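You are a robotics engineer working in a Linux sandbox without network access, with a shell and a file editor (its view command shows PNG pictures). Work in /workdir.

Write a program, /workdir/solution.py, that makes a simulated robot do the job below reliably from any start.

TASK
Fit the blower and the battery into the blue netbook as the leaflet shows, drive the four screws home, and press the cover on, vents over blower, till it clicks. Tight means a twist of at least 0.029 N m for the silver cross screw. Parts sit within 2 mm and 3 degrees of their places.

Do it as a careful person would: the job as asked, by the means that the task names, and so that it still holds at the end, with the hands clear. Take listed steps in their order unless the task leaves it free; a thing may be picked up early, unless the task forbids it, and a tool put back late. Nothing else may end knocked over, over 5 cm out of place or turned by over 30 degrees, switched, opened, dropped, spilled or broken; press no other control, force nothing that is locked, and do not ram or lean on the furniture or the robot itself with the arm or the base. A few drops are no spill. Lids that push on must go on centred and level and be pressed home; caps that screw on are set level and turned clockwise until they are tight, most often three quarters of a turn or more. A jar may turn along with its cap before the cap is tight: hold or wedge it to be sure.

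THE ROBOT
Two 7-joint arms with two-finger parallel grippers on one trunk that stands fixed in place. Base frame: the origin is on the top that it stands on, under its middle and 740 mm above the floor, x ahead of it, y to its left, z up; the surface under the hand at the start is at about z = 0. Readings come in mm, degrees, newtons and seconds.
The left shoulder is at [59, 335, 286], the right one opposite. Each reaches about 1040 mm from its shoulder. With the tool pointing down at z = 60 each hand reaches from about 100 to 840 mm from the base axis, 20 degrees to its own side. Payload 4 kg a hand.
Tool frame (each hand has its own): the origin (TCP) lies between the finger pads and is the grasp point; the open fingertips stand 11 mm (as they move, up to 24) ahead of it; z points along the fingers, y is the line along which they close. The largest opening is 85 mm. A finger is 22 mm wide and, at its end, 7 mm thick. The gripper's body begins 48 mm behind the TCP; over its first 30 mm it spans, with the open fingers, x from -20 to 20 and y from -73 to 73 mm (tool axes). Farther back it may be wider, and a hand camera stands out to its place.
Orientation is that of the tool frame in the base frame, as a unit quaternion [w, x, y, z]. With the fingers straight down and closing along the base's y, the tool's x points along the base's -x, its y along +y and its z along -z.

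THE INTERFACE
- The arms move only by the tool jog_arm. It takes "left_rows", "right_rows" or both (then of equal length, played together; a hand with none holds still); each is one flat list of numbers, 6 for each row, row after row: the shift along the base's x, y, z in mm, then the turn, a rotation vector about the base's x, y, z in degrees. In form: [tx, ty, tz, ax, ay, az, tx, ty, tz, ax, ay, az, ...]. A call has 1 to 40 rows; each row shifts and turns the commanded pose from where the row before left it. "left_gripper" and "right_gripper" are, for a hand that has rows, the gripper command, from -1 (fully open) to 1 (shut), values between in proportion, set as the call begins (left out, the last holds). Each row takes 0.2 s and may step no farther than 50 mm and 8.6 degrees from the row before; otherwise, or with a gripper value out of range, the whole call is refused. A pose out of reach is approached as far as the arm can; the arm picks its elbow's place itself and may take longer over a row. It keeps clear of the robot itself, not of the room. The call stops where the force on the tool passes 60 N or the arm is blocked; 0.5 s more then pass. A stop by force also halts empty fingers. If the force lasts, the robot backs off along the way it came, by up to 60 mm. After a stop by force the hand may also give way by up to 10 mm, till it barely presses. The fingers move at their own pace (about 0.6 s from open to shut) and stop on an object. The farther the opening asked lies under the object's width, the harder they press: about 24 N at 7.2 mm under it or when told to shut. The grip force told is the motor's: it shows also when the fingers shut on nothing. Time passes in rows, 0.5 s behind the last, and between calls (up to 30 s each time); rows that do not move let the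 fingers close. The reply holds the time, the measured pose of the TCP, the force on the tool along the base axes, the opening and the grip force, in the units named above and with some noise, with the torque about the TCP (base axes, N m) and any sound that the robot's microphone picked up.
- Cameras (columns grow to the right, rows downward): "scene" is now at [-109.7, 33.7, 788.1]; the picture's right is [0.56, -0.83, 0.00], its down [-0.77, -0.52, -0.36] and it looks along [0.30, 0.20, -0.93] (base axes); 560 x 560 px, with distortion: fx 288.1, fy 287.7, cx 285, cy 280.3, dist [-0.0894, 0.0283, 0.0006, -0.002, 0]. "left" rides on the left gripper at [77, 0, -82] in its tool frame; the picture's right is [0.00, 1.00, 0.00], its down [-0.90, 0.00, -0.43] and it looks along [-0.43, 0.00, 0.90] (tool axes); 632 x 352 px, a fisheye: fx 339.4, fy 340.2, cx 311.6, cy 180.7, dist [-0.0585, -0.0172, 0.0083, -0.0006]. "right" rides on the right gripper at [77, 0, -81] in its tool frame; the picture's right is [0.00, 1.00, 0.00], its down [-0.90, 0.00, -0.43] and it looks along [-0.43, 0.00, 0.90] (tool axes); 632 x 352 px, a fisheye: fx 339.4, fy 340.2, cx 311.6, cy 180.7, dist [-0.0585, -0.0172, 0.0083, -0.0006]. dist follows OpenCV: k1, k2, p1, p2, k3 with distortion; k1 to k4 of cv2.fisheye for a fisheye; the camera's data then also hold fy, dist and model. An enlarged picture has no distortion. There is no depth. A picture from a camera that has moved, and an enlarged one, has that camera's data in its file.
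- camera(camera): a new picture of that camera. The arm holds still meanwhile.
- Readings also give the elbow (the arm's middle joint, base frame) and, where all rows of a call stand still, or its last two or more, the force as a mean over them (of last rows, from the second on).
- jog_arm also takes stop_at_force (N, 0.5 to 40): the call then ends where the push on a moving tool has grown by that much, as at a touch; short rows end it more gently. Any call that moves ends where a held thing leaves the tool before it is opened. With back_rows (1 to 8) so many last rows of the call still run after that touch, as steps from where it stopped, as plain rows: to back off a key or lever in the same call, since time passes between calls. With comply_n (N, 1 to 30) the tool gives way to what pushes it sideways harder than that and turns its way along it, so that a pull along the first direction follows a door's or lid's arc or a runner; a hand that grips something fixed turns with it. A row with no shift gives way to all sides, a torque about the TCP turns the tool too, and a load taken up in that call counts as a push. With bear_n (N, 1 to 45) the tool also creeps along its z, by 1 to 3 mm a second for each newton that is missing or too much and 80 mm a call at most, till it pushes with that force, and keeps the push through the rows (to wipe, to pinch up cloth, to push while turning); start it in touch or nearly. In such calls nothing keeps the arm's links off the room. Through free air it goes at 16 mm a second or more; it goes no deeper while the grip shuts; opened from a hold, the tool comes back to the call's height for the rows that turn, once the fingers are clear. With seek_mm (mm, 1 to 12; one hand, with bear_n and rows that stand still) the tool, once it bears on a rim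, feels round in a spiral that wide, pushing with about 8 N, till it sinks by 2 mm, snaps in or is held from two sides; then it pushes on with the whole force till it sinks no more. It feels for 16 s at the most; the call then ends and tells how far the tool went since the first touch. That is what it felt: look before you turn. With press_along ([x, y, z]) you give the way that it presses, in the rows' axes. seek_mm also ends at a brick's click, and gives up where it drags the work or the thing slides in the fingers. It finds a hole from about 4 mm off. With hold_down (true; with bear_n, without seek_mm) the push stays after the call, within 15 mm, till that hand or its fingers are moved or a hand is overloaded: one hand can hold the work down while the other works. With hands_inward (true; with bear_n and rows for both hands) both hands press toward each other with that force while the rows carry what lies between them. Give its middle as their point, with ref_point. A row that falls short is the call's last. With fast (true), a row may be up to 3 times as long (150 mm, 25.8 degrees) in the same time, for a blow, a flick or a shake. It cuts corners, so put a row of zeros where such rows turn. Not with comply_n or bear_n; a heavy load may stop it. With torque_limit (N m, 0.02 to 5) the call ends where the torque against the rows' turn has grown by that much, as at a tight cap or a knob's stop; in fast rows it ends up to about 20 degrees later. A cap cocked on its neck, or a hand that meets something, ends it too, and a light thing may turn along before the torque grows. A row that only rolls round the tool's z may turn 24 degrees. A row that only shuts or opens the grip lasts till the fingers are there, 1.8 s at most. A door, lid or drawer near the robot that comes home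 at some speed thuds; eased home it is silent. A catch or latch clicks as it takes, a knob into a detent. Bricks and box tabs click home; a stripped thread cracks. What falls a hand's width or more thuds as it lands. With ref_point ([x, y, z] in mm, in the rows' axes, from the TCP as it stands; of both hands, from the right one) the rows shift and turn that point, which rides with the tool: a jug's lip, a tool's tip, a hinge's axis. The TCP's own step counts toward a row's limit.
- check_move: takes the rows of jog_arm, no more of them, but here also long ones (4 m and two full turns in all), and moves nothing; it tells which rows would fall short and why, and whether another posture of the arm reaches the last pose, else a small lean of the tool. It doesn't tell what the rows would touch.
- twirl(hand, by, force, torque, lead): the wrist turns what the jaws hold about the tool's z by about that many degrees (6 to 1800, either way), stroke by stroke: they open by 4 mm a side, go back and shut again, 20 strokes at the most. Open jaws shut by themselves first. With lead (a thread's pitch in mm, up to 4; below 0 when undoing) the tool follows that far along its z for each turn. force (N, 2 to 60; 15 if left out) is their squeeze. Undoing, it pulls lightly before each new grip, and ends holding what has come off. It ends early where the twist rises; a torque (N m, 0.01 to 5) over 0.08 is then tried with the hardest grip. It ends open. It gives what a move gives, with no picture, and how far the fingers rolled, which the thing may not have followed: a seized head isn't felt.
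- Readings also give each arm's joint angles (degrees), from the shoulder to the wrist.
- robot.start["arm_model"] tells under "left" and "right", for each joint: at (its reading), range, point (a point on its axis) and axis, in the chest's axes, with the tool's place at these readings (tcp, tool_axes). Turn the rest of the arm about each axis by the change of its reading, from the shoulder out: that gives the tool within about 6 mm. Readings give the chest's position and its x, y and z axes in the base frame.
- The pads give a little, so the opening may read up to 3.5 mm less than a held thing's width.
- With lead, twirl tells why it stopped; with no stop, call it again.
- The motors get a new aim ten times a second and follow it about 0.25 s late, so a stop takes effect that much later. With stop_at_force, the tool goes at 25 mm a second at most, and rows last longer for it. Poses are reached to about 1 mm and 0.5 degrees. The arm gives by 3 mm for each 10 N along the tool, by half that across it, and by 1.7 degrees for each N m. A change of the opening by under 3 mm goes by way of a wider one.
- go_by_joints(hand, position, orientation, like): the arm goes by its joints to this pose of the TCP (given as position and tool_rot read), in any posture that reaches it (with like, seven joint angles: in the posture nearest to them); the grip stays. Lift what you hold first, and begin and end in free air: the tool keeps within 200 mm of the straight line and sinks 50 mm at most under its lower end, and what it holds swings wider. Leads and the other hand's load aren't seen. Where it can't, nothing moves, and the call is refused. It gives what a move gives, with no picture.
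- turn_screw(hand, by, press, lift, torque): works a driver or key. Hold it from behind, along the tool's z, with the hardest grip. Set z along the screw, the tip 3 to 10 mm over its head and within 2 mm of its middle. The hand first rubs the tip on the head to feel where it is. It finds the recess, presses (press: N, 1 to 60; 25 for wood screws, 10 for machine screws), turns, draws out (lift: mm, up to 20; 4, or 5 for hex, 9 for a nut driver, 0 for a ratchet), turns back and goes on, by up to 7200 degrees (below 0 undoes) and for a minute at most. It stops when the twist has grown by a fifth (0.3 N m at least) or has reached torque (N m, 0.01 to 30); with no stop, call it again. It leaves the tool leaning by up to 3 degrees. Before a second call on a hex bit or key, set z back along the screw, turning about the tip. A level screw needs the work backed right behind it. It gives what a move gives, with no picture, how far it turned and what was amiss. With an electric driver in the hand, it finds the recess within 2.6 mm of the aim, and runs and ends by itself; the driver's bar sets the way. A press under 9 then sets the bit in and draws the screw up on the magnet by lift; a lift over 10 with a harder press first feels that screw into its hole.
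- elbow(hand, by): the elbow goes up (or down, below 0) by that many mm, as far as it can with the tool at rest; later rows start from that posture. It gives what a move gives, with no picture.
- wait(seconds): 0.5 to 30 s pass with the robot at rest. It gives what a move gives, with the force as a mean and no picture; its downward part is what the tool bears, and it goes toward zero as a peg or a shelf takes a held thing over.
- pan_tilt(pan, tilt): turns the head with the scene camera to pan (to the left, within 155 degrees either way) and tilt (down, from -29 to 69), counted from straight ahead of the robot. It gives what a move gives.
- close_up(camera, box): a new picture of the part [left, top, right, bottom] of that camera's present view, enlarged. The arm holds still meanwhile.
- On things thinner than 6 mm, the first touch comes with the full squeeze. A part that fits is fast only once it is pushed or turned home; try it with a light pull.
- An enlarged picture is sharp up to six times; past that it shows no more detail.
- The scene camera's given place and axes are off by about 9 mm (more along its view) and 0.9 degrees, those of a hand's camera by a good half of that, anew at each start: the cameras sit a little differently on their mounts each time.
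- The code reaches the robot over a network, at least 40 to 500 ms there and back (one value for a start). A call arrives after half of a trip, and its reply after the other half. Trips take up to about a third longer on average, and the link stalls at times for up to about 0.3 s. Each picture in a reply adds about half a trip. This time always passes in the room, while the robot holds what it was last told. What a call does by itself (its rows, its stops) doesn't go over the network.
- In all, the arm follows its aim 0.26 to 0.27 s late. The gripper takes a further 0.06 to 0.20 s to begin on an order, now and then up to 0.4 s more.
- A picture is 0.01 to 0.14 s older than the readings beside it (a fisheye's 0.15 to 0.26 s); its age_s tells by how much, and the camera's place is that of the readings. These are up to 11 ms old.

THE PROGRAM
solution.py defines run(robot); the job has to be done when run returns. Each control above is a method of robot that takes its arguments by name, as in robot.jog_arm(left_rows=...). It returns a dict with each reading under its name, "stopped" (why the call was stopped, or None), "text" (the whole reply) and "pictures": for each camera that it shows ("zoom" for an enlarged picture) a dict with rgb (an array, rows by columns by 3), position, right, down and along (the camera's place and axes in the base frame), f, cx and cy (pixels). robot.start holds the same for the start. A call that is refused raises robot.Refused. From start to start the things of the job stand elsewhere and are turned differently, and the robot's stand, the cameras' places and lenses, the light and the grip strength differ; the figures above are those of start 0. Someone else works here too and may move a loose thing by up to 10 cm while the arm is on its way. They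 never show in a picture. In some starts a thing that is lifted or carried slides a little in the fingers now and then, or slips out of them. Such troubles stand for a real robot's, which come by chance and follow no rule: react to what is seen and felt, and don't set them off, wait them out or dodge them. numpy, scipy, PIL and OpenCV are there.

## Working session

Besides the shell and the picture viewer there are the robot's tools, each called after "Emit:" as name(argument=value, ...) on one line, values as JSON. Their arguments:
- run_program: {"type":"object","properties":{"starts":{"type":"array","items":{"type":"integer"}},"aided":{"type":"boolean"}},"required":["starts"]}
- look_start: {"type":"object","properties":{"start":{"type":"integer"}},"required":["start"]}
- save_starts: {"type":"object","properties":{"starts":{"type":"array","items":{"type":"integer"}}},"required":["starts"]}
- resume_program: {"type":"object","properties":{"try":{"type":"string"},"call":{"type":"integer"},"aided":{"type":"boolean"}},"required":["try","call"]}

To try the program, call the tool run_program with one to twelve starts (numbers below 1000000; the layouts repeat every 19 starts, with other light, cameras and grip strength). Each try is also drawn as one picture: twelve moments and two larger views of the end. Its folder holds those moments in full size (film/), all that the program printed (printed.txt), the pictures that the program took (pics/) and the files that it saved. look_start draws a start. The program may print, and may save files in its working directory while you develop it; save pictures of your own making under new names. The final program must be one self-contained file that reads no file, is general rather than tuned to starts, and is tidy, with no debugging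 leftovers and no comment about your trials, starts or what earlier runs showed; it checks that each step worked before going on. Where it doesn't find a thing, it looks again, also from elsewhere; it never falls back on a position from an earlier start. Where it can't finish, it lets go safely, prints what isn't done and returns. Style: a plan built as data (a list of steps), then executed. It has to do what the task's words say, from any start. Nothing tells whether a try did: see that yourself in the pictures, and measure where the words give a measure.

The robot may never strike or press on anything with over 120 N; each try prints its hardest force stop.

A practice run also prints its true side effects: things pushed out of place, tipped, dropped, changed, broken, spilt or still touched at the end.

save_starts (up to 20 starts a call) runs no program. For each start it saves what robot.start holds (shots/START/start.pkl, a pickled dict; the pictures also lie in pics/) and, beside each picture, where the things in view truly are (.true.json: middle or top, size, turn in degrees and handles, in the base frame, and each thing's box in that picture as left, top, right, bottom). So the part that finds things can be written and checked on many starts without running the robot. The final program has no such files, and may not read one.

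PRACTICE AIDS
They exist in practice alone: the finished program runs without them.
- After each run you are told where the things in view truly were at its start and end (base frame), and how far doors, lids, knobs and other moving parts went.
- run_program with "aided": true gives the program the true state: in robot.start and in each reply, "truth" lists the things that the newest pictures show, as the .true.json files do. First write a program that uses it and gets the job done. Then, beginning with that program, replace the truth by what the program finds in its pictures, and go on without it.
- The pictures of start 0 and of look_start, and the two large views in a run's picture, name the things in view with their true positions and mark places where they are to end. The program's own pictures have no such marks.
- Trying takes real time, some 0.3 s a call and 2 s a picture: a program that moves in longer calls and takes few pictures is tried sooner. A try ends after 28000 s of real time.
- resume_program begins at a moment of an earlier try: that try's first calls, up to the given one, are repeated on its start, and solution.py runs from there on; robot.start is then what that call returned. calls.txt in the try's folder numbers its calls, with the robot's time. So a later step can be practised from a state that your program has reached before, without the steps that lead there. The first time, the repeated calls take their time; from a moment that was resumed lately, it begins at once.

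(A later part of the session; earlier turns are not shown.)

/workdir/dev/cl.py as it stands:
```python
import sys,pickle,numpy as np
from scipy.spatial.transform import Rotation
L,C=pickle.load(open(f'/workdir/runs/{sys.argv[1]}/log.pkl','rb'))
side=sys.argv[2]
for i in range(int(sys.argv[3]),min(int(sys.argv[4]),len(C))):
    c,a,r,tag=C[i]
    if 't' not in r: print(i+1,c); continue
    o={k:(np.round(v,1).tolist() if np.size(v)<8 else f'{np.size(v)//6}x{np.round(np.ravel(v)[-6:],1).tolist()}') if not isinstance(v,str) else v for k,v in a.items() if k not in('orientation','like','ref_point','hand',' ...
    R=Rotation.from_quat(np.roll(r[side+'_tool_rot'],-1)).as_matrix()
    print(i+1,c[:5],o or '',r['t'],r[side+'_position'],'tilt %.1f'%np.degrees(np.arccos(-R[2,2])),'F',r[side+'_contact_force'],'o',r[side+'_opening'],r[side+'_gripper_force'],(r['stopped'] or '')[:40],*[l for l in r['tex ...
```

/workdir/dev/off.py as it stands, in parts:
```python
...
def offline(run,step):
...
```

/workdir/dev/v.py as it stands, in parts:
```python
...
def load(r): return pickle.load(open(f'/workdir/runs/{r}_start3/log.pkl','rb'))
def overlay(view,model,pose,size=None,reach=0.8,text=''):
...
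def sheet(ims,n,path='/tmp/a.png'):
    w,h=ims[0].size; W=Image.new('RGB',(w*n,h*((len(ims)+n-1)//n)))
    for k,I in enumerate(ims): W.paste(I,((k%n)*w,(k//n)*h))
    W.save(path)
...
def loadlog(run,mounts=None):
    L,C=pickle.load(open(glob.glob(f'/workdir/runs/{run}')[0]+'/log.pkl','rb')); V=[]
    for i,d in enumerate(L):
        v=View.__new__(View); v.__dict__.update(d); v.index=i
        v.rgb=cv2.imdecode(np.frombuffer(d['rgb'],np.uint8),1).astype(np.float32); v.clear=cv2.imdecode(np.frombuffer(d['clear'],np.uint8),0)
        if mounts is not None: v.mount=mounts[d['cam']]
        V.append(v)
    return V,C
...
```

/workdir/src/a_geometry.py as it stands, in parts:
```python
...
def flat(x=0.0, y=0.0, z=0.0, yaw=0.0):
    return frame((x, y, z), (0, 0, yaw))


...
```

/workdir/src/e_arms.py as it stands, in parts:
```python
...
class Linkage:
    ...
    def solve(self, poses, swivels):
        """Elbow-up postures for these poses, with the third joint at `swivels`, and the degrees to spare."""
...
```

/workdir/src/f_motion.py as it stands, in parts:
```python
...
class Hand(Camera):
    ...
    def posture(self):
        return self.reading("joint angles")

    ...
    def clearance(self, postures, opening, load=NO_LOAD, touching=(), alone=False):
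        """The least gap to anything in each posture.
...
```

```bash
cd /workdir/dev && python3 cl.py 038_start108 right 715 720 | cut -c1-260; cat > t1.py <<'E'
from off import *
L,C=pickle.load(open('/workdir/runs/038_start108/log.pkl','rb'))
f=offline('038_start108',10); h=f.hands['right']
for i in (711,712,713,717,718,733,749):
    r=C[i][2]; f.link.now=r; print(i+1,C[i][0],h.posture,h.linkage.solve(flat(z=15)@h.pose,h.posture[2]),h.clearance(h.posture,21))
print(C[717][2]['text'][:900])
E
python3 t1.py; sed -n '/^\[73[2-9] /,/^\[75[0-9]/p' ../runs/038_start108/trace.txt | cut -c1-220 | grep  "jog\|TROUB"
```

```text
716 close_up
717 go_by  1340.3 [175.8, -155.6, 132.8] tilt 5.1 F [-0.7, 0.1, -1.2] o 21.1 43.7 
718 jog_a {'right_rows': '25x[0.0, 0.0, 0.0, 0.0, 0.0, -8.2]', 'bear_n': 6, 'torque_limit': 0.1} 1344.5 [175.2, -157.1, 128.4] tilt 4.7 F [-1.0, -1.8, 3.8] o 21.1 44.4 
719 go_by  1349.2 [175.2, -156.9, 163.6] tilt 4.7 F [-0.5, 0.3, -0.5] o 21.1 43.6 
720 go_by  1354.9 [176.5, -157.0, 150.7] tilt 4.9 F [-0.4, -0.6, -0.5] o 21.1 43.3 
712 jog_arm [  62.6    6.1   -1.3  142.5    9.5   32.  -102. ] (array([[  63.04,    3.32,   -1.3 ,  140.87,    8.49,   36.35, -101.26]]), array([16.53])) [75.53]
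713 go_by_joints [  62.5    3.    -1.5  140.9    8.5   36.4 -100.9] (array([[  62.76,    0.42,   -1.5 ,  139.21,    7.56,   40.63, -100.07]]), array([23.16])) [91.62]
714 jog_arm [ 47.3   3.9  -1.6 140.1  -8.   37.4 107.6] (array([[ 47.62,   1.42,  -1.6 , 138.29,  -7.39,  41.65, 106.42]]), array([26.85])) [91.]
718 jog_arm [ 42.8   3.2 -12.1 145.8  -0.8  26.5  10.3] (array([[ 42.81,  -0.2 , -12.1 , 144.29,  -1.85,  31.3 ,  10.96]]), array([2.85])) [76.22]
719 go_by_joints [ 34.5  -3.5 -19.  141.3  -3.3  37.4  13.5] (array([[ 34.02,  -6.48, -19.  , 139.76,  -4.56,  41.81,  14.77]]), array([20.97])) [87.72]
734 jog_arm [ 49.5   3.4  -5.2 145.8  -1.7  26.5  16. ] (array([[ 49.75,   0.24,  -5.2 , 144.17,  -1.98,  31.17,  15.99]]), array([3.31])) [75.36]
750 jog_arm [ 47.1   3.4  -6.5 145.8  -2.2  26.5  16.4] (array([[ 47.35,   0.19,  -6.5 , 144.16,  -2.33,  31.32,  16.14]]), array([3.35])) [75.37]
t: 1344.5
left_position: [294.8, 330.3, 1016.4]
left_tool_rot: [-0.213, 0.617, -0.18, 0.736]
left_contact_force: [-0.3, 0.5, 0.1]
left_torque: [-0.02, 0.01, 0.04]
left_opening: 61.2
left_gripper_force: 0.0
left_joint angles: [1.9, -25.0, -0.1, 45.0, 2.1, 60.0, 31.6]
left_elbow: [-118.4, 340.7, 666.7]
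right_position: [175.2, -157.1, 128.4]
right_tool_rot: [-0.023, 0.846, 0.532, 0.034]
right_contact_force: [-1.0, -1.8, 3.8]
right_torque: [-0.26, 0.04, 0.0]
right_opening: 21.1
right_gripper_force: 44.4
right_joint angles: [42.8, 3.2, -12.1, 145.8, -0.8, 26.5, 10.3]
right_elbow: [80.9, -317.8, 708.5]
right hand out of reach, approached as far as the arm can: row 14 (row 14: joint 4 at its end (1 is at the shoulder); short by 0.0 mm and 5.0 degrees)
right joints allow a turn about the tool's z of: [170.0, -260.0]
chest position: [-0.1, -0.1, 285.7]
chest axes: [[1.0, 0.0, 0.0], [0.0, 1.0, 0.0
[734 p134 t1372]   jog {'bear_n': 6, 'torque_limit': 0.07} [175.4, -156.7, 20.5, 159.5, 0.7] j3,7 [-5.0, 16.0] open 21.1 [2.0, -3.4, 4.8] [-0.22, 0.04, 0.02] 
[734 p134 t1372] TROUBLE Stuck('go_by_joints was refused: it found no way there; nothing moved') at call < _called < command < _cmded < hop < nudge < drive_screw
[750 p138 t1400]   jog {'bear_n': 6, 'torque_limit': 0.07} [177.3, -158.9, 20.6, 158.2, 0.7] j3,7 [-6.0, 16.0] open 21.1 [0.0, -2.5, 5.3] [-0.25, -0.04, 0.04] /workdir/src/d_finding.py:120: RuntimeWarning: overflow encountered in multiply
  self.layers = [(self.SCALE * cv2.distanceTransform(np.uint8(~mask), cv2.DIST_L2, 5), height)
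```

```bash
cd /workdir && for s in 104 105 106 108 110; do echo "== $s"; grep -E "hold screwdriver|STEP|TROUBLE" runs/038_start$s/trace.txt | sed -n '/STEP 7/,$p' | awk '/STEP/{printf "\n%s%s: ",$4,$5} /TROUBLE/{printf "TROUBLE "} /hold/{gsub(/[\[,]/,"",$6); printf "%s ",$6}' ; echo; done; sed -n '/^\[54[0-9] /,/^\[59[0-9]/p' runs/038_start110/trace.txt | grep -v "screw_heads\|driving\|best_grasp"| cut -c1-200 | head -40
```

```text
== 104

STEP7: 0.2 0.4 0.4 -0.3 -0.0 -0.1 0.5 0.6 0.4 0.5 0.3 0.5 -0.1 0.1 -0.0 0.3 -0.1 -0.2 
STEP8: -0.6 -0.6 -0.0 -0.4 -0.5 -1.1 0.3 0.6 0.6 0.8 3.3 TROUBLE 
STEP8: 3.2 3.3 -0.4 -0.5 -0.5 -0.7 -0.9 -1.2 -1.2 -1.5 
STEP9: -2.0 -2.0 -2.2 -2.3 -1.6 0.2 0.6 1.1 3.4 3.1 3.1 3.9 3.5 3.8 3.0 1.7 0.3 -1.0 -2.4 -3.8 -2.4 -2.2 -2.5 TROUBLE 
STEP9: -1.2 -1.4 -10.0 -10.4 -11.0 
STEP10: -11.6 -11.6 -11.8 -11.8 -12.3 -12.4 -12.2 -12.8 -13.0 -10.7 -7.4 TROUBLE 
STEP10: -7.7 -8.1 -11.1 -10.7 -11.3 -11.5 -11.6 -11.7 -12.0 -13.2 
STEP11: -13.3 TROUBLE 
STEP11: -13.0 
STEP12: 
STEP13: 
== 105

STEP7: 0.0 -0.7 -0.7 -0.1 -1.0 -0.8 -1.7 -1.5 -1.8 -2.1 -1.8 -2.5 -1.9 -2.4 -2.7 -3.2 -3.8 -3.3 
STEP8: -4.1 -4.1 -4.1 -3.9 -4.2 -3.7 -4.3 -4.0 -3.9 -4.3 -4.4 -4.6 -4.9 -4.8 -4.6 -5.2 -5.2 
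STEP9: -5.7 -5.7 -5.9 -6.0 -5.9 -6.0 -6.5 -6.6 -6.8 -6.7 -6.6 -6.4 -7.0 -7.5 -7.5 -7.8 -8.3 
STEP10: -8.9 -8.9 -9.6 -8.5 -8.9 -9.4 -9.4 -9.5 -9.6 -9.9 -9.9 -10.5 -11.0 -11.3 -11.6 -12.1 -12.9 
STEP11: -13.1 
STEP12: 
STEP13: 
== 106

STEP7: 0.3 0.1 0.1 0.2 -0.2 0.2 0.1 -0.4 -0.1 0.5 0.1 -0.0 0.2 0.1 -0.1 -0.1 -0.3 -0.5 
STEP8: -0.8 -0.8 -0.7 -0.6 -0.3 -0.1 -0.4 0.1 -0.7 -0.6 -0.7 -0.7 -0.7 -0.7 -0.8 -0.3 -0.5 
STEP9: -0.8 -0.8 -0.8 -0.8 -0.8 -1.0 -0.9 -0.8 -1.4 -1.4 -1.4 -1.3 -1.4 -1.0 -1.1 -0.5 -1.0 
STEP10: -1.1 -1.1 -0.4 -0.6 -0.3 -0.7 -0.7 -1.0 -0.5 -0.7 -0.8 -1.0 -0.6 -0.6 -1.0 -1.0 -1.0 
STEP11: -0.6 TROUBLE 
STEP11: -0.5 TROUBLE 
STEP11: -1.0 
STEP12: 
STEP13: 
== 108

STEP7: -0.5 -1.7 -1.7 -1.6 -1.5 -1.4 -1.1 -1.2 -2.0 -1.7 -1.8 -2.3 -1.7 -2.1 -1.8 -2.0 -2.7 -2.6 -2.5 
STEP8: -2.6 -2.6 -2.7 -2.2 -2.8 -2.6 -2.6 -2.9 -3.0 -3.2 -3.5 -2.8 -3.8 -3.3 -3.7 -3.7 -4.0 
STEP9: -4.1 -4.1 -4.1 -4.1 -4.1 -3.7 -4.0 -4.3 -4.6 -4.7 -4.8 -5.0 -5.2 -5.3 -5.1 -5.5 -6.0 -5.8 
STEP10: -6.3 -6.3 -6.5 -6.2 -6.7 -6.9 -7.4 -7.8 -7.5 -8.0 -7.9 -8.5 -8.9 TROUBLE 
STEP10: -9.0 -9.0 -8.9 -8.9 TROUBLE 
STEP10: -8.9 -8.9 -9.1 -9.1 TROUBLE 
STEP10: -9.0 -9.1 -9.2 -9.2 TROUBLE 
STEP10: -8.3 -8.3 -7.8 -7.6 -8.5 TROUBLE -8.2 
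== 110

STEP7: 0.9 3.1 3.1 3.2 3.6 3.1 3.1 3.4 3.2 3.9 3.4 3.6 3.7 4.0 3.4 4.0 3.6 4.2 
STEP8: 3.8 3.8 3.9 4.0 4.0 4.0 3.6 4.2 4.4 3.6 4.3 4.5 4.5 4.4 5.2 5.4 5.6 
STEP9: 5.2 5.2 4.9 5.0 6.1 9.1 TROUBLE 
STEP9: 8.7 8.7 9.7 9.4 22.7 TROUBLE 
STEP9: 22.8 22.6 23.8 24.2 30.9 TROUBLE 
STEP9: 31.4 30.9 32.9 32.5 32.1 TROUBLE 
STEP9: TROUBLE 
[541 p99 t1081]   measure DRIVER [p98] -> Fit([217.2, 391.0, 39.9, -119.8, 2.2] 0.91 0.58)
[541 p99 t1081]   hold screwdriver [5.0, 0.1, 105.0, 168.5, 177.4] -> None
[543 p99 t1088]   jog {'bear_n': 6, 'torque_limit': 0.07} [216.4, 390.6, 23.3, 94.8, 2.3] j3,7 [-18.0, 109.0] open 21.0 [-0.1, 1.5, -1.3] [0.22, 0.02, -0.01] 
[549 p100 t1103]   measure DRIVER [p99] -> Fit([218.4, 391.0, 39.8, -120.1, 1.3] 0.91 0.58)
[549 p100 t1103]   hold screwdriver [6.1, 0.0, 104.9, 168.5, 176.7] -> None
[551 p100 t1109]   jog {'bear_n': 6, 'torque_limit': 0.07} [216.4, 390.9, 25.5, 108.0, 2.2] j3,7 [-47.0, 88.0] open 21.0 [-2.3, 1.3, 2.6] [0.04, 0.15, -0.04] 
[557 p101 t1120]   measure DRIVER [p100] -> Fit([218.8, 392.8, 39.4, -120.0, 0.7] 0.91 0.57)
[557 p101 t1120]   hold screwdriver [9.1, 0.2, 104.7, 168.5, 174.9] -> None
[557 p101 t1120] TROUBLE Trouble('the screwdriver has slid in the fingers') at aim_at_screw < drive_screw
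[558 p101 t1122] STEP 9 drive the screw in hole 3 home
[561 p102 t1125]   measure NETBOOK [p101] -> Fit([233.0, 450.3, 0.0, -90.4, 0.0] 0.94 0.54)
[562 p103 t1125]   measure DRIVER [p102] -> Fit([216.1, 390.1, 44.4, -119.9, 2.1] 0.91 0.58)
[562 p103 t1125]   hold screwdriver [8.7, 0.2, 104.7, 168.5, 175.1] -> None
[567 p103 t1134]   feel [227.6, 403.5, 10.0, -120.0, 2.0] 10 -> -0.27
[567 p103 t1134]   hold screwdriver [8.7, 0.2, 104.4, 168.5, 175.1] -> None
[570 p104 t1137]   measure DRIVER [p103] -> Fit([228.6, 403.7, 41.9, -119.9, 1.7] 0.91 0.58)
[570 p104 t1137]   hold screwdriver [9.7, -0.1, 104.3, 168.5, 174.5] -> None
[573 p105 t1140]   measure DRIVER [p104] -> Fit([215.7, 390.9, 39.3, -119.9, 2.0] 0.91 0.58)
[573 p105 t1140]   hold screwdriver [9.4, -0.2, 104.4, 168.5, 174.7] -> None
[574 p105 t1146]    TRUE netbook blower [271.0, 537.0, 14.0] -92.0 0 
[574 p105 t1146]    TRUE flat netbook battery [181.0, 456.0, 15.0] -92.0 0 
[574 p105 t1146]    TRUE silver cross screw [160.0, 349.0, 21.0] 57.0 0 
[574 p105 t1146]    TRUE silver cross screw [205.0, 394.0, 20.0] 110.0 0 
[574 p105 t1146]    TRUE silver cross screw [210.0, 514.0, 16.0] 147.0 0 
[574 p105 t1146]    TRUE blue netbook [224.0, 453.0, 13.0] -92.0 0 
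[575 p105 t1146]   jog {'bear_n': 6, 'torque_limit': 0.07} [200.3, 409.0, 20.9, 121.1, 4.2] j3,7 [-14.0, 79.0] open 21.0 [-5.5, 1.3, 5.4] [0.09, 0.55, -0.1] stopped in row 20 (left hand): the torque g
[577 p105 t1148]   jog {'stop_at_force': 4} [200.2, 408.6, 21.0, 121.6, 3.7] j3,7 [-44.0, 73.0] open 21.0 [-0.7, -0.4, -1.3] [-0.01, 0.01, 0.03] stopped in row 3 (left hand): the force on the tool cha
[584 p106 t1159]   measure DRIVER [p105] -> Fit([225.9, 400.0, 39.4, -120.1, 6.1] 0.67 0.61)
[584 p106 t1159]   hold screwdriver [22.7, 0.4, 102.1, 168.2, 166.7] -> None
[584 p106 t1159] TROUBLE Trouble('the screwdriver has slid in the fingers') at aim_at_screw < drive_screw
[585 p106 t1160] STEP 9 drive the screw in hole 3 home
[588 p107 t1164]   measure NETBOOK [p106] -> Fit([234.2, 452.7, 0.0, -92.0, 0.0] 0.31 0.52)
[588 p107 t1167]    TRUE green cross screwdriver [210.0, 408.0, 219.0] 150.0 26 
[590 p107 t1168]    TRUE silver cross screw [169.0, 563.0, 16.0] -49.0 0 
```

```bash
cd /workdir && sed -n '/STEP 9/,/^\[541/p' runs/038_start110/trace.txt | grep  "driving\|jog"| cut -c1-220 | head -8; cd dev; python3 cl.py 038_start110 left 541 557 | cut -c1-220;  python3 cl.py 038_start110 left 573 577 | cut -c1-220; python3 - <<'E'
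import pickle
L,C=pickle.load(open('/workdir/runs/038_start110/log.pkl','rb'))
for i in (542,550,574):
    print([l for l in C[i][2]['text'].splitlines() if 'left' in l and ('joint' in l or 'row' in l)])
E
cd ..; sed -n '/^\[41[0-9] /,/^\[44[0-9]/p' runs/038_start104/trace.txt | grep  "jog\|hold\|TROU"| cut -c1-220 | head -12;  sed -n '/^\[5[0-9][0-9] /,/^\[67[0-9]/p' runs/038_start104/trace.txt | grep  "jog\|TROU\|driving"| cut -c1-200 | head -32
```

```text
[526 p95 t1062]   driving right 2 -> Driving(Stance([216.2, 382.7, 127.8, -90.0, 4.0] [77.0, 70.0, 0.0, 20.0, -1.0, 87.0, 13.0] 14) 180)
[526 p95 t1062]   driving left 2 -> Driving(Stance([222.6, 393.8, 127.8, -135.0, 4.0] [-22.0, 4.0, 0.0, 144.0, -1.0, 35.0, -22.0] 11) 180)
[526 p95 t1062]   driving left 2 -> Driving(Stance([219.3, 391.9, 126.8, -131.4, 4.9] [-24.0, 5.0, 0.0, 144.0, -3.0, 36.0, -22.0] 19) 180)
[558 p101 t1122]   driving right 2 -> Driving(Stance([216.4, 383.3, 127.8, -90.0, 4.0] [77.0, 70.0, 0.0, 19.0, -1.0, 87.0, 13.0] 14) 180)
[558 p101 t1122]   driving left 2 -> Driving(Stance([222.8, 394.4, 127.8, -135.0, 4.0] [-22.0, 5.0, 0.0, 144.0, -1.0, 35.0, -22.0] 12) 180)
[558 p101 t1122]   driving left 2 -> Driving(Stance([219.7, 392.8, 127.0, -131.4, 7.0] [-25.0, 6.0, 0.0, 143.0, -3.0, 38.0, -20.0] 25) 180)
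[575 p105 t1146]   jog {'bear_n': 6, 'torque_limit': 0.07} [200.3, 409.0, 20.9, 121.1, 4.2] j3,7 [-14.0, 79.0] open 21.0 [-5.5, 1.3, 5.4] [0.09, 0.55, -0.1] stopped in row 20 (left hand): the torque grew by the amount
[577 p105 t1148]   jog {'stop_at_force': 4} [200.2, 408.6, 21.0, 121.6, 3.7] j3,7 [-44.0, 73.0] open 21.0 [-0.7, -0.4, -1.3] [-0.01, 0.01, 0.03] stopped in row 3 (left hand): the force on the tool changed 
542 go_by  1082.5 [220.6, 392.1, 135.0] tilt 4.8 F [-0.1, 0.5, -0.3] o 21.0 37.0 
543 jog_a {'left_rows': '25x[0.0, 0.0, 0.0, -0.3, -0.2, -8.2]', 'bear_n': 6, 'torque_limit': 0.1} 1087.6 [220.4, 392.3, 128.3] tilt 2.5 F [-0.1, 1.5, -1.3] o 21.0 36.5 
544 go_by  1093.7 [221.8, 392.0, 144.2] tilt 2.8 F [-0.1, -0.8, 0.5] o 21.0 36.7 
545 jog_a {'left_rows': '18x[0.0, 0.0, 0.0, 0.3, 0.1, 8.1]'} 1098.2 [221.4, 391.2, 144.1] tilt 5.2 F [-0.5, -0.3, -0.2] o 21.0 36.5 
546 go_by  1100.7 [219.7, 392.1, 159.5] tilt 4.6 F [0.2, -0.8, -0.1] o 21.0 36.9 
547 go_by  1101.9 [220.4, 391.7, 144.6] tilt 4.6 F [-0.5, 0.1, -1.1] o 21.0 36.6 
548 wait {'seconds': 0.5} 1103.0 [220.6, 392.0, 144.8] tilt 4.6 F [0.2, 0.6, -0.8] o 21.0 37.0 
549 close_up
550 go_by  1104.4 [219.6, 392.3, 133.6] tilt 5.1 F [-1.3, 0.1, -0.9] o 21.0 36.8 
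551 jog_a {'left_rows': '25x[0.0, 0.0, 0.0, -0.2, -0.1, -8.2]', 'bear_n': 6, 'torque_limit': 0.1} 1109.3 [220.3, 392.0, 130.5] tilt 3.7 F [-2.3, 1.3, 2.6] o 21.0 37.0 
552 go_by  1111.3 [221.4, 392.0, 144.6] tilt 3.9 F [-0.6, 0.6, 0.1] o 21.0 36.9 
553 jog_a {'left_rows': '16x[0.0, 0.0, 0.0, 0.3, 0.1, 8.2]'} 1115.3 [221.4, 391.8, 144.5] tilt 5.3 F [-0.1, -0.3, -0.6] o 21.0 36.9 
554 go_by  1117.8 [220.4, 391.8, 159.5] tilt 5.1 F [0.7, -0.4, -0.6] o 21.0 36.7 
555 go_by  1118.9 [219.6, 391.9, 144.3] tilt 5.0 F [0.8, 0.2, -0.3] o 21.0 36.9 
556 wait {'seconds': 0.5} 1120.1 [219.7, 392.0, 144.4] tilt 5.0 F [0.3, -0.5, -1.1] o 21.0 36.9 
557 close_up
574 go_by  1140.9 [220.0, 392.7, 133.5] tilt 7.2 F [-0.1, 0.0, -0.5] o 21.0 37.2 
575 jog_a {'left_rows': '25x[0.0, 0.0, 0.0, -0.2, -0.2, -8.2]', 'bear_n': 6, 'torque_limit': 0.1} 1145.7 [207.6, 411.0, 125.4] tilt 6.9 F [-5.5, 1.3, 5.4] o 21.0 36.1 stopped in row 20 (left hand): the torqu
576 jog_a {'left_rows': '2x[0.0, 0.0, 0.0, 0.1, 0.0, 2.0]'} 1146.8 [207.6, 410.9, 125.4] tilt 6.9 F [-5.6, 2.8, 5.4] o 21.0 36.8 
577 jog_a {'left_rows': '7x[0.1, 0.0, 1.0, 0.0, 0.0, 0.0]', 'stop_at_force': 4} 1148.4 [206.3, 411.5, 125.6] tilt 6.1 F [-0.7, -0.4, -1.3] o 21.0 36.7 stopped in row 3 (left hand): the force 
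['left_joint angles: [-35.4, 2.7, -18.2, 146.2, 5.6, 32.6, 109.3]', 'left hand out of reach, approached as far as the arm can: row 21 (row 21: joint 4 at its end (1 is at the shoulder); short by 0.0 mm and 2.0 degrees)', "left joints allow a turn about the tool's z of: [110.0, -250.0]"]
['left_joint angles: [-61.1, 4.7, -47.2, 145.0, 11.8, 34.2, 87.5]', 'left hand out of reach, approached as far as the arm can: row 20 (row 20: joint 4 at its end (1 is at the shoulder); short by 0.0 mm and 7.0 degrees)', "left joints allow a turn about the tool's z of: [120.0, -230.0]"]
['left_joint angles: [-32.1, 4.9, -13.6, 145.3, 11.4, 34.7, 79.3]', "left joints allow a turn about the tool's z of: [0.0, 0.0]", 'stopped in row 20 (left hand): the torque grew by the amount asked; the commanded pose is now the measured one']
[411 p86 t727]   hold screwdriver [0.3, 0.3, 106.4, -85.1, 179.9] -> None
[413 p86 t734]   jog {'bear_n': 6, 'torque_limit': 0.07} [267.7, 60.4, 24.8, -14.8, 0.7] j3,7 [41.0, -135.0] open 21.2 [-0.8, -3.0, 6.3] [-0.25, 0.12, 0.05] 
[417 p87 t742]   hold screwdriver [0.6, -0.0, 106.4, -85.1, 179.8] -> None
[419 p87 t749]   jog {'bear_n': 6, 'torque_limit': 0.07} [267.7, 60.2, 24.4, -14.9, 0.6] j3,7 [40.0, -136.0] open 21.2 [-0.5, -2.0, 6.4] [-0.31, 0.04, -0.03] 
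[423 p88 t756]   hold screwdriver [0.6, 0.3, 106.4, -85.1, 179.8] -> None
[425 p88 t763]   jog {'bear_n': 6, 'torque_limit': 0.07} [267.8, 60.6, 23.9, -14.6, 0.2] j3,7 [40.0, -136.0] open 21.2 [-1.9, -1.8, 6.4] [-0.23, 0.13, -0.03] 
[429 p89 t770]   hold screwdriver [0.8, 0.1, 106.4, -85.1, 179.7] -> None
[431 p89 t778]   jog {'bear_n': 6, 'torque_limit': 0.07} [267.9, 60.5, 23.5, -15.1, 0.4] j3,7 [38.0, -137.0] open 21.2 [-1.0, -2.6, 4.7] [-0.27, 0.1, 0.0] 
[435 p90 t785]   hold screwdriver [3.3, 0.0, 106.3, -85.1, 178.3] -> None
[435 p90 t785] TROUBLE Trouble('the screwdriver has slid in the fingers') at aim_at_screw < drive_screw
[512 p104 t929]   jog {'bear_n': 6, 'torque_limit': 0.07} [268.5, -57.9, 23.2, -14.9, 0.1] j3,7 [42.0, -130.0] open 21.2 [-2.1, 1.3, 5.9] [-0.02, 0.15, 0.01] 
[518 p105 t943]   jog {'bear_n': 6, 'torque_limit': 0.07} [268.8, -58.4, 24.4, -14.8, 0.4] j3,7 [43.0, -130.0] open 21.2 [-0.8, -1.4, 5.2] [-0.14, 0.18, 0.02] 
[524 p106 t958]   jog {'bear_n': 6, 'torque_limit': 0.07} [267.8, -60.2, 26.7, -15.1, 0.9] j3,7 [43.0, -130.0] open 21.2 [-0.3, -1.2, 4.0] [-0.12, 0.16, 0.02] 
[530 p107 t972]   jog {'bear_n': 6, 'torque_limit': 0.07} [268.3, -59.8, 26.3, -14.8, 0.1] j3,7 [42.0, -128.0] open 21.2 [0.1, -2.7, 4.9] [-0.25, 0.16, 0.02] 
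[536 p108 t987]   jog {'bear_n': 6, 'torque_limit': 0.07} [268.3, -60.1, 26.0, -14.8, 0.8] j3,7 [42.0, -129.0] open 21.2 [-0.4, -1.4, 7.8] [-0.24, -0.04, 0.0] 
[542 p109 t1001]   jog {'bear_n': 6, 'torque_limit': 0.07} [268.6, -55.8, 25.2, -15.0, 0.8] j3,7 [40.0, -127.0] open 21.2 [-1.0, -1.0, 6.8] [0.12, 0.09, 0.08] 
[550 p110 t1017]   jog {'bear_n': 6, 'torque_limit': 0.07} [268.2, -55.9, 25.1, -14.9, 0.6] j3,7 [39.0, -128.0] open 21.2 [-0.7, -0.8, 6.6] [0.1, 0.12, 0.05] 
[558 p111 t1034]   jog {'bear_n': 6, 'torque_limit': 0.07} [266.4, -57.3, 25.2, -15.2, 0.6] j3,7 [38.0, -129.0] open 21.2 [-0.3, 0.1, 5.8] [0.06, 0.08, 0.02] 
[566 p112 t1051]   jog {'bear_n': 6, 'torque_limit': 0.07} [266.8, -56.2, 26.5, -14.9, 1.3] j3,7 [37.0, -127.0] open 21.2 [-0.1, -1.3, 5.0] [0.01, 0.06, 0.05] 
[572 p113 t1066]   jog {'bear_n': 6, 'torque_limit': 0.07} [268.8, -56.8, 26.6, -15.1, 0.6] j3,7 [38.0, -129.0] open 21.2 [-1.8, -1.2, 7.3] [-0.16, 0.09, 0.01] 
[578 p114 t1083]   jog {'bear_n': 6, 'torque_limit': 0.07} [269.2, -57.3, 26.6, -14.9, 0.7] j3,7 [38.0, -130.0] open 21.2 [-0.2, -1.5, 4.4] [-0.07, -0.03, -0.02] 
[585 p115 t1099]   jog {'bear_n': 6, 'torque_limit': 0.07} [269.5, -55.5, 24.5, -14.6, 0.1] j3,7 [38.0, -129.0] open 21.2 [-0.7, 3.1, 0.1] [0.29, 0.01, 0.03] 
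[591 p116 t1115]   jog {'bear_n': 6, 'torque_limit': 0.07} [269.6, -58.1, 26.8, -14.8, 1.2] j3,7 [40.0, -131.0] open 21.2 [-0.3, -0.9, 4.4] [-0.02, 0.03, 0.06] 
[598 p117 t1131]   jog {'bear_n': 6, 'torque_limit': 0.07} [269.6, -57.1, 26.8, -14.8, 0.8] j3,7 [40.0, -131.0] open 21.2 [-0.8, -1.2, 8.0] [-0.15, 0.02, -0.02] 
[604 p118 t1148]   jog {'bear_n': 6, 'torque_limit': 0.07} [268.1, -56.6, 26.7, -14.8, 0.6] j3,7 [40.0, -130.0] open 21.2 [-1.2, 0.0, 6.1] [0.06, 0.07, 0.04] 
[610 p119 t1164]   jog {'bear_n': 6, 'torque_limit': 0.07} [268.1, -57.2, 26.5, -14.9, 0.8] j3,7 [41.0, -131.0] open 21.2 [-0.4, -0.1, 4.8] [0.02, -0.01, 0.0] 
[618 p120 t1180]   jog {'bear_n': 6, 'torque_limit': 0.07} [269.2, -56.7, 26.5, -15.0, 0.6] j3,7 [41.0, -132.0] open 21.2 [-1.6, -0.5, 7.4] [-0.01, 0.12, 0.01] 
[624 p121 t1195]   jog {'bear_n': 6, 'torque_limit': 0.07} [268.6, -55.2, 19.4, -14.9, 0.1] j3,7 [40.0, -131.0] open 21.2 [0.0, 2.4, 1.5] [0.29, 0.01, 0.0] 
[632 p122 t1214]   jog {'bear_n': 6, 'torque_limit': 0.07} [270.4, -55.5, 21.3, -14.9, 1.0] j3,7 [38.0, -133.0] open 21.2 [-1.3, 2.0, -0.2] [0.21, 0.03, 0.0] 
[638 p123 t1230]   jog {'bear_n': 6, 'torque_limit': 0.07} [270.0, -55.7, 27.7, -14.8, 0.4] j3,7 [36.0, -134.0] open 21.2 [0.2, 3.0, 0.9] [0.33, -0.03, 0.01] 
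[640 p123 t1236] TROUBLE Trouble("the screw doesn't get tight") at drive_screw
[641 p123 t1238]   driving right 2 -> Driving(Stance([268.1, -58.3, 128.0, -105.0, 0.0] [53.0, 20.0, 0.0, 121.0, 0.0, 39.0, 22.0] 37) 180)
[641 p123 t1238]   driving right 2 -> Driving(Stance([267.3, -58.8, 133.4, -100.0, 1.6] [52.0, 18.0, 0.0, 122.0, -1.0, 38.0, 29.0] 37) 180)
[658 p127 t1255]   jog {'bear_n': 6, 'torque_limit': 0.07} [268.8, -57.6, 19.7, 95.9, 0.4] j3,7 [15.0, -42.0] open 21.2 [-1.3, 0.2, 0.3] [-0.03, 0.05, 0.01] stopped in row 12 (right hand): the torque 
[666 p128 t1268]   jog {'bear_n': 6, 'torque_limit': 0.07} [269.4, -57.3, 19.7, 91.7, 0.3] j3,7 [18.0, -47.0] open 21.2 [0.6, 0.4, 1.0] [0.01, 0.06, 0.03] stopped in row 14 (right hand): the torque gr
```

```bash
cd /workdir && sed -n '/STEP 12/,$p' runs/038_start104/trace.txt | cut -c1-200 | tail -22; echo; sed -n '/STEP 12/,$p' runs/038_start105/trace.txt | cut -c1-200 | grep "jog\|feel\|search\|hold"; echo; sed -n '/STEP 11/,/STEP 12/p' runs/038_start106/trace.txt | cut -c1-170 | awk '/feel/{n++; if(n%17>4) next} {print}' | head -34; cd dev; python3 cl.py 038_start104 left 916 925
```

```text
[894 p159 t1668]   use left -> left
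[898 p160 t1677]   search COVER [p159] -> Fit([312.1, 411.2, 16.7, -33.7, 6.9] 0.79 0.99)
[898 p160 t1677]   best_grasp cover -> Grasp(left [-0.0, 73.7, 31.4, 180.0, 0.0] [-23.0, 34.0, 0.0, 122.0, 5.0, 31.0, 53.0] 28)
[899 p160 t1680]   jog {'left_gripper': 0.43661971830985913} [306.2, 370.4, 247.2, 74.9, 154.9] j3,7 [2.0, -112.0] open 24.0 [0.2, -0.7, -0.8] [0.02, 0.0, 0.01] 
[903 p161 t1691]   fit_lying COVER [p159 p160] -> Fit([311.8, 411.2, 15.1, -33.7, 6.2] 0.81 0.99)
[903 p161 t1691]   measure COVER [p160] -> Fit([311.8, 411.2, 15.1, -33.7, 6.2] 0.84 0.54)
[907 p161 t1697]   jog {'left_gripper': 1.0} [355.9, 472.4, 42.7, -33.7, 174.0] j3,7 [0.0, 51.0] open 9.9 [0.4, 0.1, -0.5] [0.01, -0.05, 0.01] 
[907 p161 t1697]   hold cover [-0.2, 74.1, 31.1, 0.1, 179.8] -> None
[908 p161 t1698]   take cover -> True
[915 p162 t1718]   measure COVER [p161] -> Fit([285.4, -0.8, 48.3, -90.3, 0.3] 0.97 0.24)
[915 p162 t1718]   measure COVER [p161] -> Fit([285.4, -0.6, 48.3, -90.3, 0.3] 0.97 0.24)
[915 p162 t1718]   hold cover [3.3, 74.2, 31.4, 0.1, 179.6] -> None
[917 p162 t1724]   feel [285.0, 2.5, 19.0, -90.3, 0.0] 12 -> 1.29
[918 p162 t1726]   jog {'bear_n': 8} [285.3, 4.0, 19.3, -90.4, 0.3] j3,7 [-1.0, 42.0] open 9.9 [-0.5, 4.2, 6.9] [-0.12, 0.07, -0.11] 
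[920 p162 t1728]    !! jog_arm heard: snap
[920 p162 t1728]   jog {'bear_n': 14} [285.3, 4.4, 18.7, -90.3, 0.3] j3,7 [-1.0, 42.0] open 9.9 [-3.1, 5.5, 14.1] [0.12, 0.08, -0.02] 
[922 p162 t1730]    !! jog_arm heard: pop
[922 p162 t1730]   jog {'left_gripper': 0.5563380281690141} [285.6, 4.5, 19.0, -90.4, 0.2] j3,7 [-1.0, 42.0] open 19.2 [0.9, -0.9, 0.6] [-0.02, -0.03, 0.02] 
[926 p163 t1735]   search COVER [p162] -> Fit([284.6, 2.9, 20.1, -90.4, 0.2] 0.99 0.97)
[926 p163 t1735]   measure NETBOOK [p162] -> Fit([284.4, 2.3, 0.0, -90.4, 0.0] 0.30 0.90)
[926 p163 t1735] STEP 13 take the hands away
[928 p163 t1740] END wall 2666 cpu 76 {'go_by_joints': (406, 626), 'pan_tilt': (1, 0), 'camera': (1, 1), 'close_up': (163, 414), 'wait': (128, 128), 'jog_arm': (229, 1386)}

[734 p138 t1315]   search NETBOOK [p137] -> Fit([285.9, 201.7, 0.0, -90.1, 0.0] 0.91 0.68)
[740 p139 t1327]   search NETBOOK [p138] -> Fit([285.2, 192.7, -5.8, -89.9, 0.3] 0.78 0.79)
[751 p143 t1348]   search NETBOOK [p139] -> Fit([285.2, 192.4, -6.0, -89.8, 0.4] 0.88 0.82)
[751 p143 t1348]   search NETBOOK [p140] -> Fit([276.9, 202.4, -7.1, -89.8, 0.4] 0.91 1.00)
[751 p143 t1348]   search NETBOOK [p141] -> Fit([281.7, 212.0, -5.5, -89.8, 0.4] 0.84 0.85)
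[751 p143 t1348]   search NETBOOK [p142] -> Fit([284.2, 209.3, -8.9, -89.9, 0.3] 0.90 0.91)
[754 p144 t1354]   search COVER [p143] -> Fit([288.3, 481.5, 15.9, -166.7, 7.2] 0.99 1.00)
[755 p144 t1356]   jog {'left_gripper': 0.43661971830985913} [275.7, 541.8, 260.6, -74.9, 170.0] j3,7 [4.0, 132.0] open 24.7 [0.0, 0.6, 0.5] [0.0, 0.0, -0.02] 
[761 p145 t1368]   jog {'left_gripper': 1.0} [304.8, 414.4, 55.7, 13.2, 173.0] j3,7 [-1.0, 33.0] open 9.9 [-0.3, 0.0, -0.2] [0.02, -0.01, -0.04] 
[761 p145 t1368]   hold cover [-0.5, -73.5, 31.1, 179.9, 179.9] -> None
[768 p146 t1381]   hold cover [-0.2, -73.7, 31.2, -179.9, 179.7] -> None
[770 p146 t1388]   feel [286.1, 202.4, 19.0, -89.9, 0.0] 12 -> 1.73
[771 p146 t1389]    !! jog_arm heard: snap
[771 p146 t1389]   jog {'bear_n': 8} [286.2, 202.6, 19.3, -90.1, 0.3] j3,7 [1.0, -111.0] open 9.9 [-1.0, -0.3, 6.1] [0.11, 0.04, -0.07] 
[773 p146 t1391]   jog {'left_gripper': 0.5563380281690141} [286.2, 202.6, 19.3, -90.1, 0.3] j3,7 [1.0, -111.0] open 19.0 [0.3, -0.2, 0.2] [-0.02, 0.02, -0.03] 
[777 p147 t1396]   search COVER [p146] -> Fit([285.9, 202.1, 19.3, -90.0, 0.0] 0.99 1.00)
[779 p147 t1402] END wall 2465 cpu 56 {'go_by_joints': (316, 609), 'pan_tilt': (1, 1), 'camera': (1, 1), 'close_up': (147, 416), 'wait': (113, 134), 'jog_arm': (201, 1210)}

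[694 p130 t1246] STEP 11 put the screwdriver back
[699 p131 t1253]   search FOOT [p130] -> Fit([403.0, -119.2, 0.0, -2.0, 0.0] 0.88 1.00)
[702 p132 t1258]   measure DRIVER [p131] -> Fit([403.9, -119.6, 63.8, 0.2, 0.2] 0.89 0.55)
[702 p132 t1258]   hold screwdriver [-0.6, 0.1, 106.8, -67.6, 179.6] -> None
[705 p132 t1266]   feel [403.0, -119.2, 6.0, 0.0, 0.0] 38 -> 13.20
[709 p132 t1271]   feel [404.2, -119.2, 6.0, 0.0, 0.0] 15.20 -> 13.10
[714 p132 t1276]   feel [403.6, -118.1, 6.0, 0.0, 0.0] 15.10 -> 13.00
[718 p132 t1280]   feel [402.4, -118.1, 6.0, 0.0, 0.0] 15.00 -> 13.10
[768 p132 t1334]   feel [404.9, -120.6, 6.0, 0.0, 0.0] 15.00 -> 13.10
[769 p132 t1335] TROUBLE Trouble("the screwdriver doesn't go into its foot") at stow_driver
[770 p132 t1336] STEP 11 put the screwdriver back
[773 p133 t1339]   search FOOT [p132] -> Fit([402.8, -119.1, 0.0, -1.8, 0.0] 0.94 1.00)
[776 p134 t1341]   measure DRIVER [p133] -> Fit([403.0, -119.0, 64.5, -0.3, 0.2] 0.89 0.55)
[776 p134 t1341]   hold screwdriver [-0.5, 0.3, 106.8, -67.6, 179.7] -> None
[778 p134 t1349]   feel [402.8, -119.1, 6.0, 0.0, 0.0] 38 -> 13.40
[780 p134 t1351]   feel [404.0, -119.1, 6.0, 0.0, 0.0] 15.40 -> 13.30
[783 p134 t1355]   feel [403.4, -118.0, 6.0, 0.0, 0.0] 15.30 -> 13.00
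[788 p134 t1360]   feel [402.2, -118.0, 6.0, 0.0, 0.0] 15.00 -> 13.00
[831 p134 t1408]   feel [404.8, -120.5, 6.0, 0.0, 0.0] 15.30 -> 13.30
[832 p134 t1409] TROUBLE Trouble("the screwdriver doesn't go into its foot") at stow_driver
[833 p134 t1410] STEP 11 put the screwdriver back
[836 p135 t1413]   search FOOT [p134] -> Fit([402.4, -119.3, 0.0, -2.0, 0.0] 0.92 1.00)
[839 p136 t1416]   measure DRIVER [p135] -> Fit([402.8, -118.9, 64.0, -0.3, 0.2] 0.89 0.55)
[839 p136 t1416]   hold screwdriver [-1.0, -0.1, 106.8, -67.6, 179.4] -> None
[842 p136 t1424]   feel [402.4, -119.3, 6.0, 0.0, 0.0] 38 -> 13.10
[846 p136 t1433]   feel [403.6, -119.3, 6.0, 0.0, 0.0] 15.10 -> 0.10
[847 p136 t1434]   jog {'right_gripper': 0.2934272300469484} [402.6, -119.4, 6.1, -0.3, 0.3] j3,7 [1.0, -99.0] open 30.2 [-0.1, -0.2, 0.5] [-0.01, 0.02, -0.01] 
[848 p136 t1435] STEP 12 press the cover on
917 jog_a {'left_rows': '25x[0.0, 0.0, -0.6, 0.0, 0.0, 0.0]', 'stop_at_force': 3} 1724.0 [359.1, 6.8, 52.1] tilt 0.4 F [1.2, 1.1, -1.8] o 9.9 31.1 stopped in row 21 (left hand): the force
918 jog_a {'left_rows': '5x[0.0, 0.0, 0.0, 0.0, 0.0, 0.0]', 'bear_n': 8} 1725.7 [359.4, 6.9, 50.9] tilt 0.2 F [-0.5, 4.2, 6.9] o 9.9 30.9 
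919 go_by  1726.6 [359.3, 7.1, 51.3] tilt 0.4 F [0.1, 0.5, -0.1] o 9.9 30.2 
920 jog_a {'left_rows': '5x[0.0, 0.0, 0.0, 0.0, 0.0, 0.0]', 'bear_n': 14} 1728.2 [359.4, 7.4, 50.3] tilt 0.2 F [-3.1, 5.5, 14.1] o 9.9 30.5  heard: snap
921 go_by  1729.2 [359.4, 7.4, 50.3] tilt 0.2 F [-0.4, 0.8, -0.7] o 9.9 30.9 
922 jog_a {'left_rows': [0.0, 0.0, 0.0, 0.0, 0.0, 0.0], 'left_gripper': 0.6} 1730.3 [359.7, 7.3, 50.7] tilt 0.3 F [0.9, -0.9, 0.6] o 19.2 0.1  heard: pop
923 go_by  1731.4 [359.4, 7.4, 81.0] tilt 0.3 F [0.1, 0.0, 0.0] o 19.2 0.2 
924 go_by  1733.8 [302.2, 68.6, 264.2] tilt 10.0 F [-0.1, 0.8, -0.5] o 19.2 0.0 
925 wait {'seconds': 0.5} 1735.0 [302.3, 68.1, 264.3] tilt 10.0 F [-0.5, 0.4, 0.1] o 19.2 0.1 
```

```bash
cd /workdir && grep -n -A12 "^DRIVER\|^FOOT\|def driver\|def foot" src/b_models.py | head -50;  sed -n '/STEP 11/,/STEP 12/p' runs/038_start104/trace.txt | grep feel | awk '{print $NF}' | tr '\n' ' '; sed -n '/STEP 11/,/STEP 12/p' runs/038_start105/trace.txt | grep feel | awk '{print $NF}' | tr '\n' ' '; cd dev; python3 cl.py 038_start106 right 703 712; python3 cl.py 038_start106 right 841 847; python3 - <<'E'
from v import *
V,C=loadlog('038_start106'); W,_=loadlog('038_start104')
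ims=[overlay(V[i],None,None,400,text=str(i)) for i in (130,131)]+[overlay(W[i],None,None,400,text='104 '+str(i)) for i in (88,89,104,122,126,162)]
sheet(ims,4)
E
```

```text
137:DRIVER = Model([
138-    Part(disc(0, 0, 8.5), 39.7, GREEN, GREENER),
139-    Part(disc(0, 0, 8.6), 52, GREEN, None, 40.5),
140-    Part(disc(0, 0, 8.6), 127, GREEN, None, 52),
141-], level=128, spacing=0.7, round_=True)
142-
143:FOOT = Model([
144-    Part(disc(0, 0, 29.9), 5.2, BLACK, DARKER, 0.4),
145-    Part(disc(0, 0, 11), 39, BLACK, None, 5.2),
146-], level=4, spacing=3, round_=True)
147-
148-SCREW = Model([Part(disc(0, 0, 3.05), 12, SILVER, ANYHOW)], level=12, spacing=0.5, round_=True)
12.83 12.82 12.93 13.02 12.93 12.93 13.03 12.93 12.93 13.03 12.73 13.03 12.93 12.83 12.93 12.83 12.93 -0.27 13.04 13.04 13.04 12.74 0.04 704 go_by  1260.3 [403.7, -119.2, 150.8] tilt 0.6 F [0.8, -1.4, 0.2] o 21.1 34.1 
705 jog_a {'right_rows': '40x[0.0, 0.0, -1.0, 0.0, 0.0, 0.0]', 'stop_at_force': 3} 1266.3 [403.6, -119.6, 126.0] tilt 0.6 F [-0.1, 0.6, 0.8] o 21.1 35.2 stopped in row 27 (right hand): the forc
706 go_by  1267.2 [403.5, -119.8, 128.0] tilt 0.6 F [0.5, 0.1, -0.6] o 21.1 34.5 
707 go_by  1268.0 [404.7, -118.4, 127.7] tilt 0.6 F [-0.7, 0.7, -0.1] o 21.1 34.7 
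708 go_by  1268.8 [404.7, -118.5, 127.7] tilt 0.6 F [-0.5, 0.3, -0.9] o 21.1 34.7 
709 jog_a {'right_rows': '31x[0.0, 0.0, -0.6, 0.0, 0.0, 0.0]', 'stop_at_force': 3} 1270.6 [405.2, -119.6, 125.9] tilt 0.6 F [0.1, 0.3, -0.1] o 21.1 35.2 stopped in row 6 (right hand): the force
710 go_by  1271.6 [404.7, -119.5, 128.0] tilt 0.6 F [-1.0, -0.1, -0.8] o 21.1 34.6 
711 go_by  1272.4 [404.8, -117.4, 127.7] tilt 0.6 F [0.2, -0.5, -0.8] o 21.1 34.9 
712 go_by  1273.2 [403.8, -117.3, 127.7] tilt 0.6 F [-0.5, 0.1, -1.0] o 21.1 34.9 
842 jog_a {'right_rows': '40x[0.0, 0.0, -1.0, 0.0, 0.0, 0.0]', 'stop_at_force': 3} 1423.7 [402.8, -118.9, 125.9] tilt 0.5 F [0.1, 0.0, 0.1] o 21.1 34.6 stopped in row 28 (right hand): the forc
843 go_by  1424.5 [402.9, -119.0, 127.8] tilt 0.4 F [-0.1, 0.0, -0.7] o 21.1 34.4 
844 go_by  1425.3 [404.4, -120.0, 127.5] tilt 0.5 F [-0.8, 0.2, -0.6] o 21.1 35.0 
845 go_by  1426.1 [404.3, -118.7, 128.3] tilt 0.5 F [0.7, -0.2, 0.3] o 21.1 35.0 
846 jog_a {'right_rows': '31x[0.0, 0.0, -0.6, 0.0, 0.0, 0.0]', 'stop_at_force': 3} 1432.6 [403.1, -119.7, 112.9] tilt 0.4 F [0.6, -0.3, -0.3] o 21.1 35.1 stopped in row 29 (right hand): the forc
847 jog_a {'right_rows': [0.0, 0.0, 0.0, 0.0, 0.0, 0.0], 'right_gripper': 0.3} 1433.8 [403.1, -119.7, 112.9] tilt 0.4 F [-0.1, -0.2, 0.5] o 30.2 0.2 
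```

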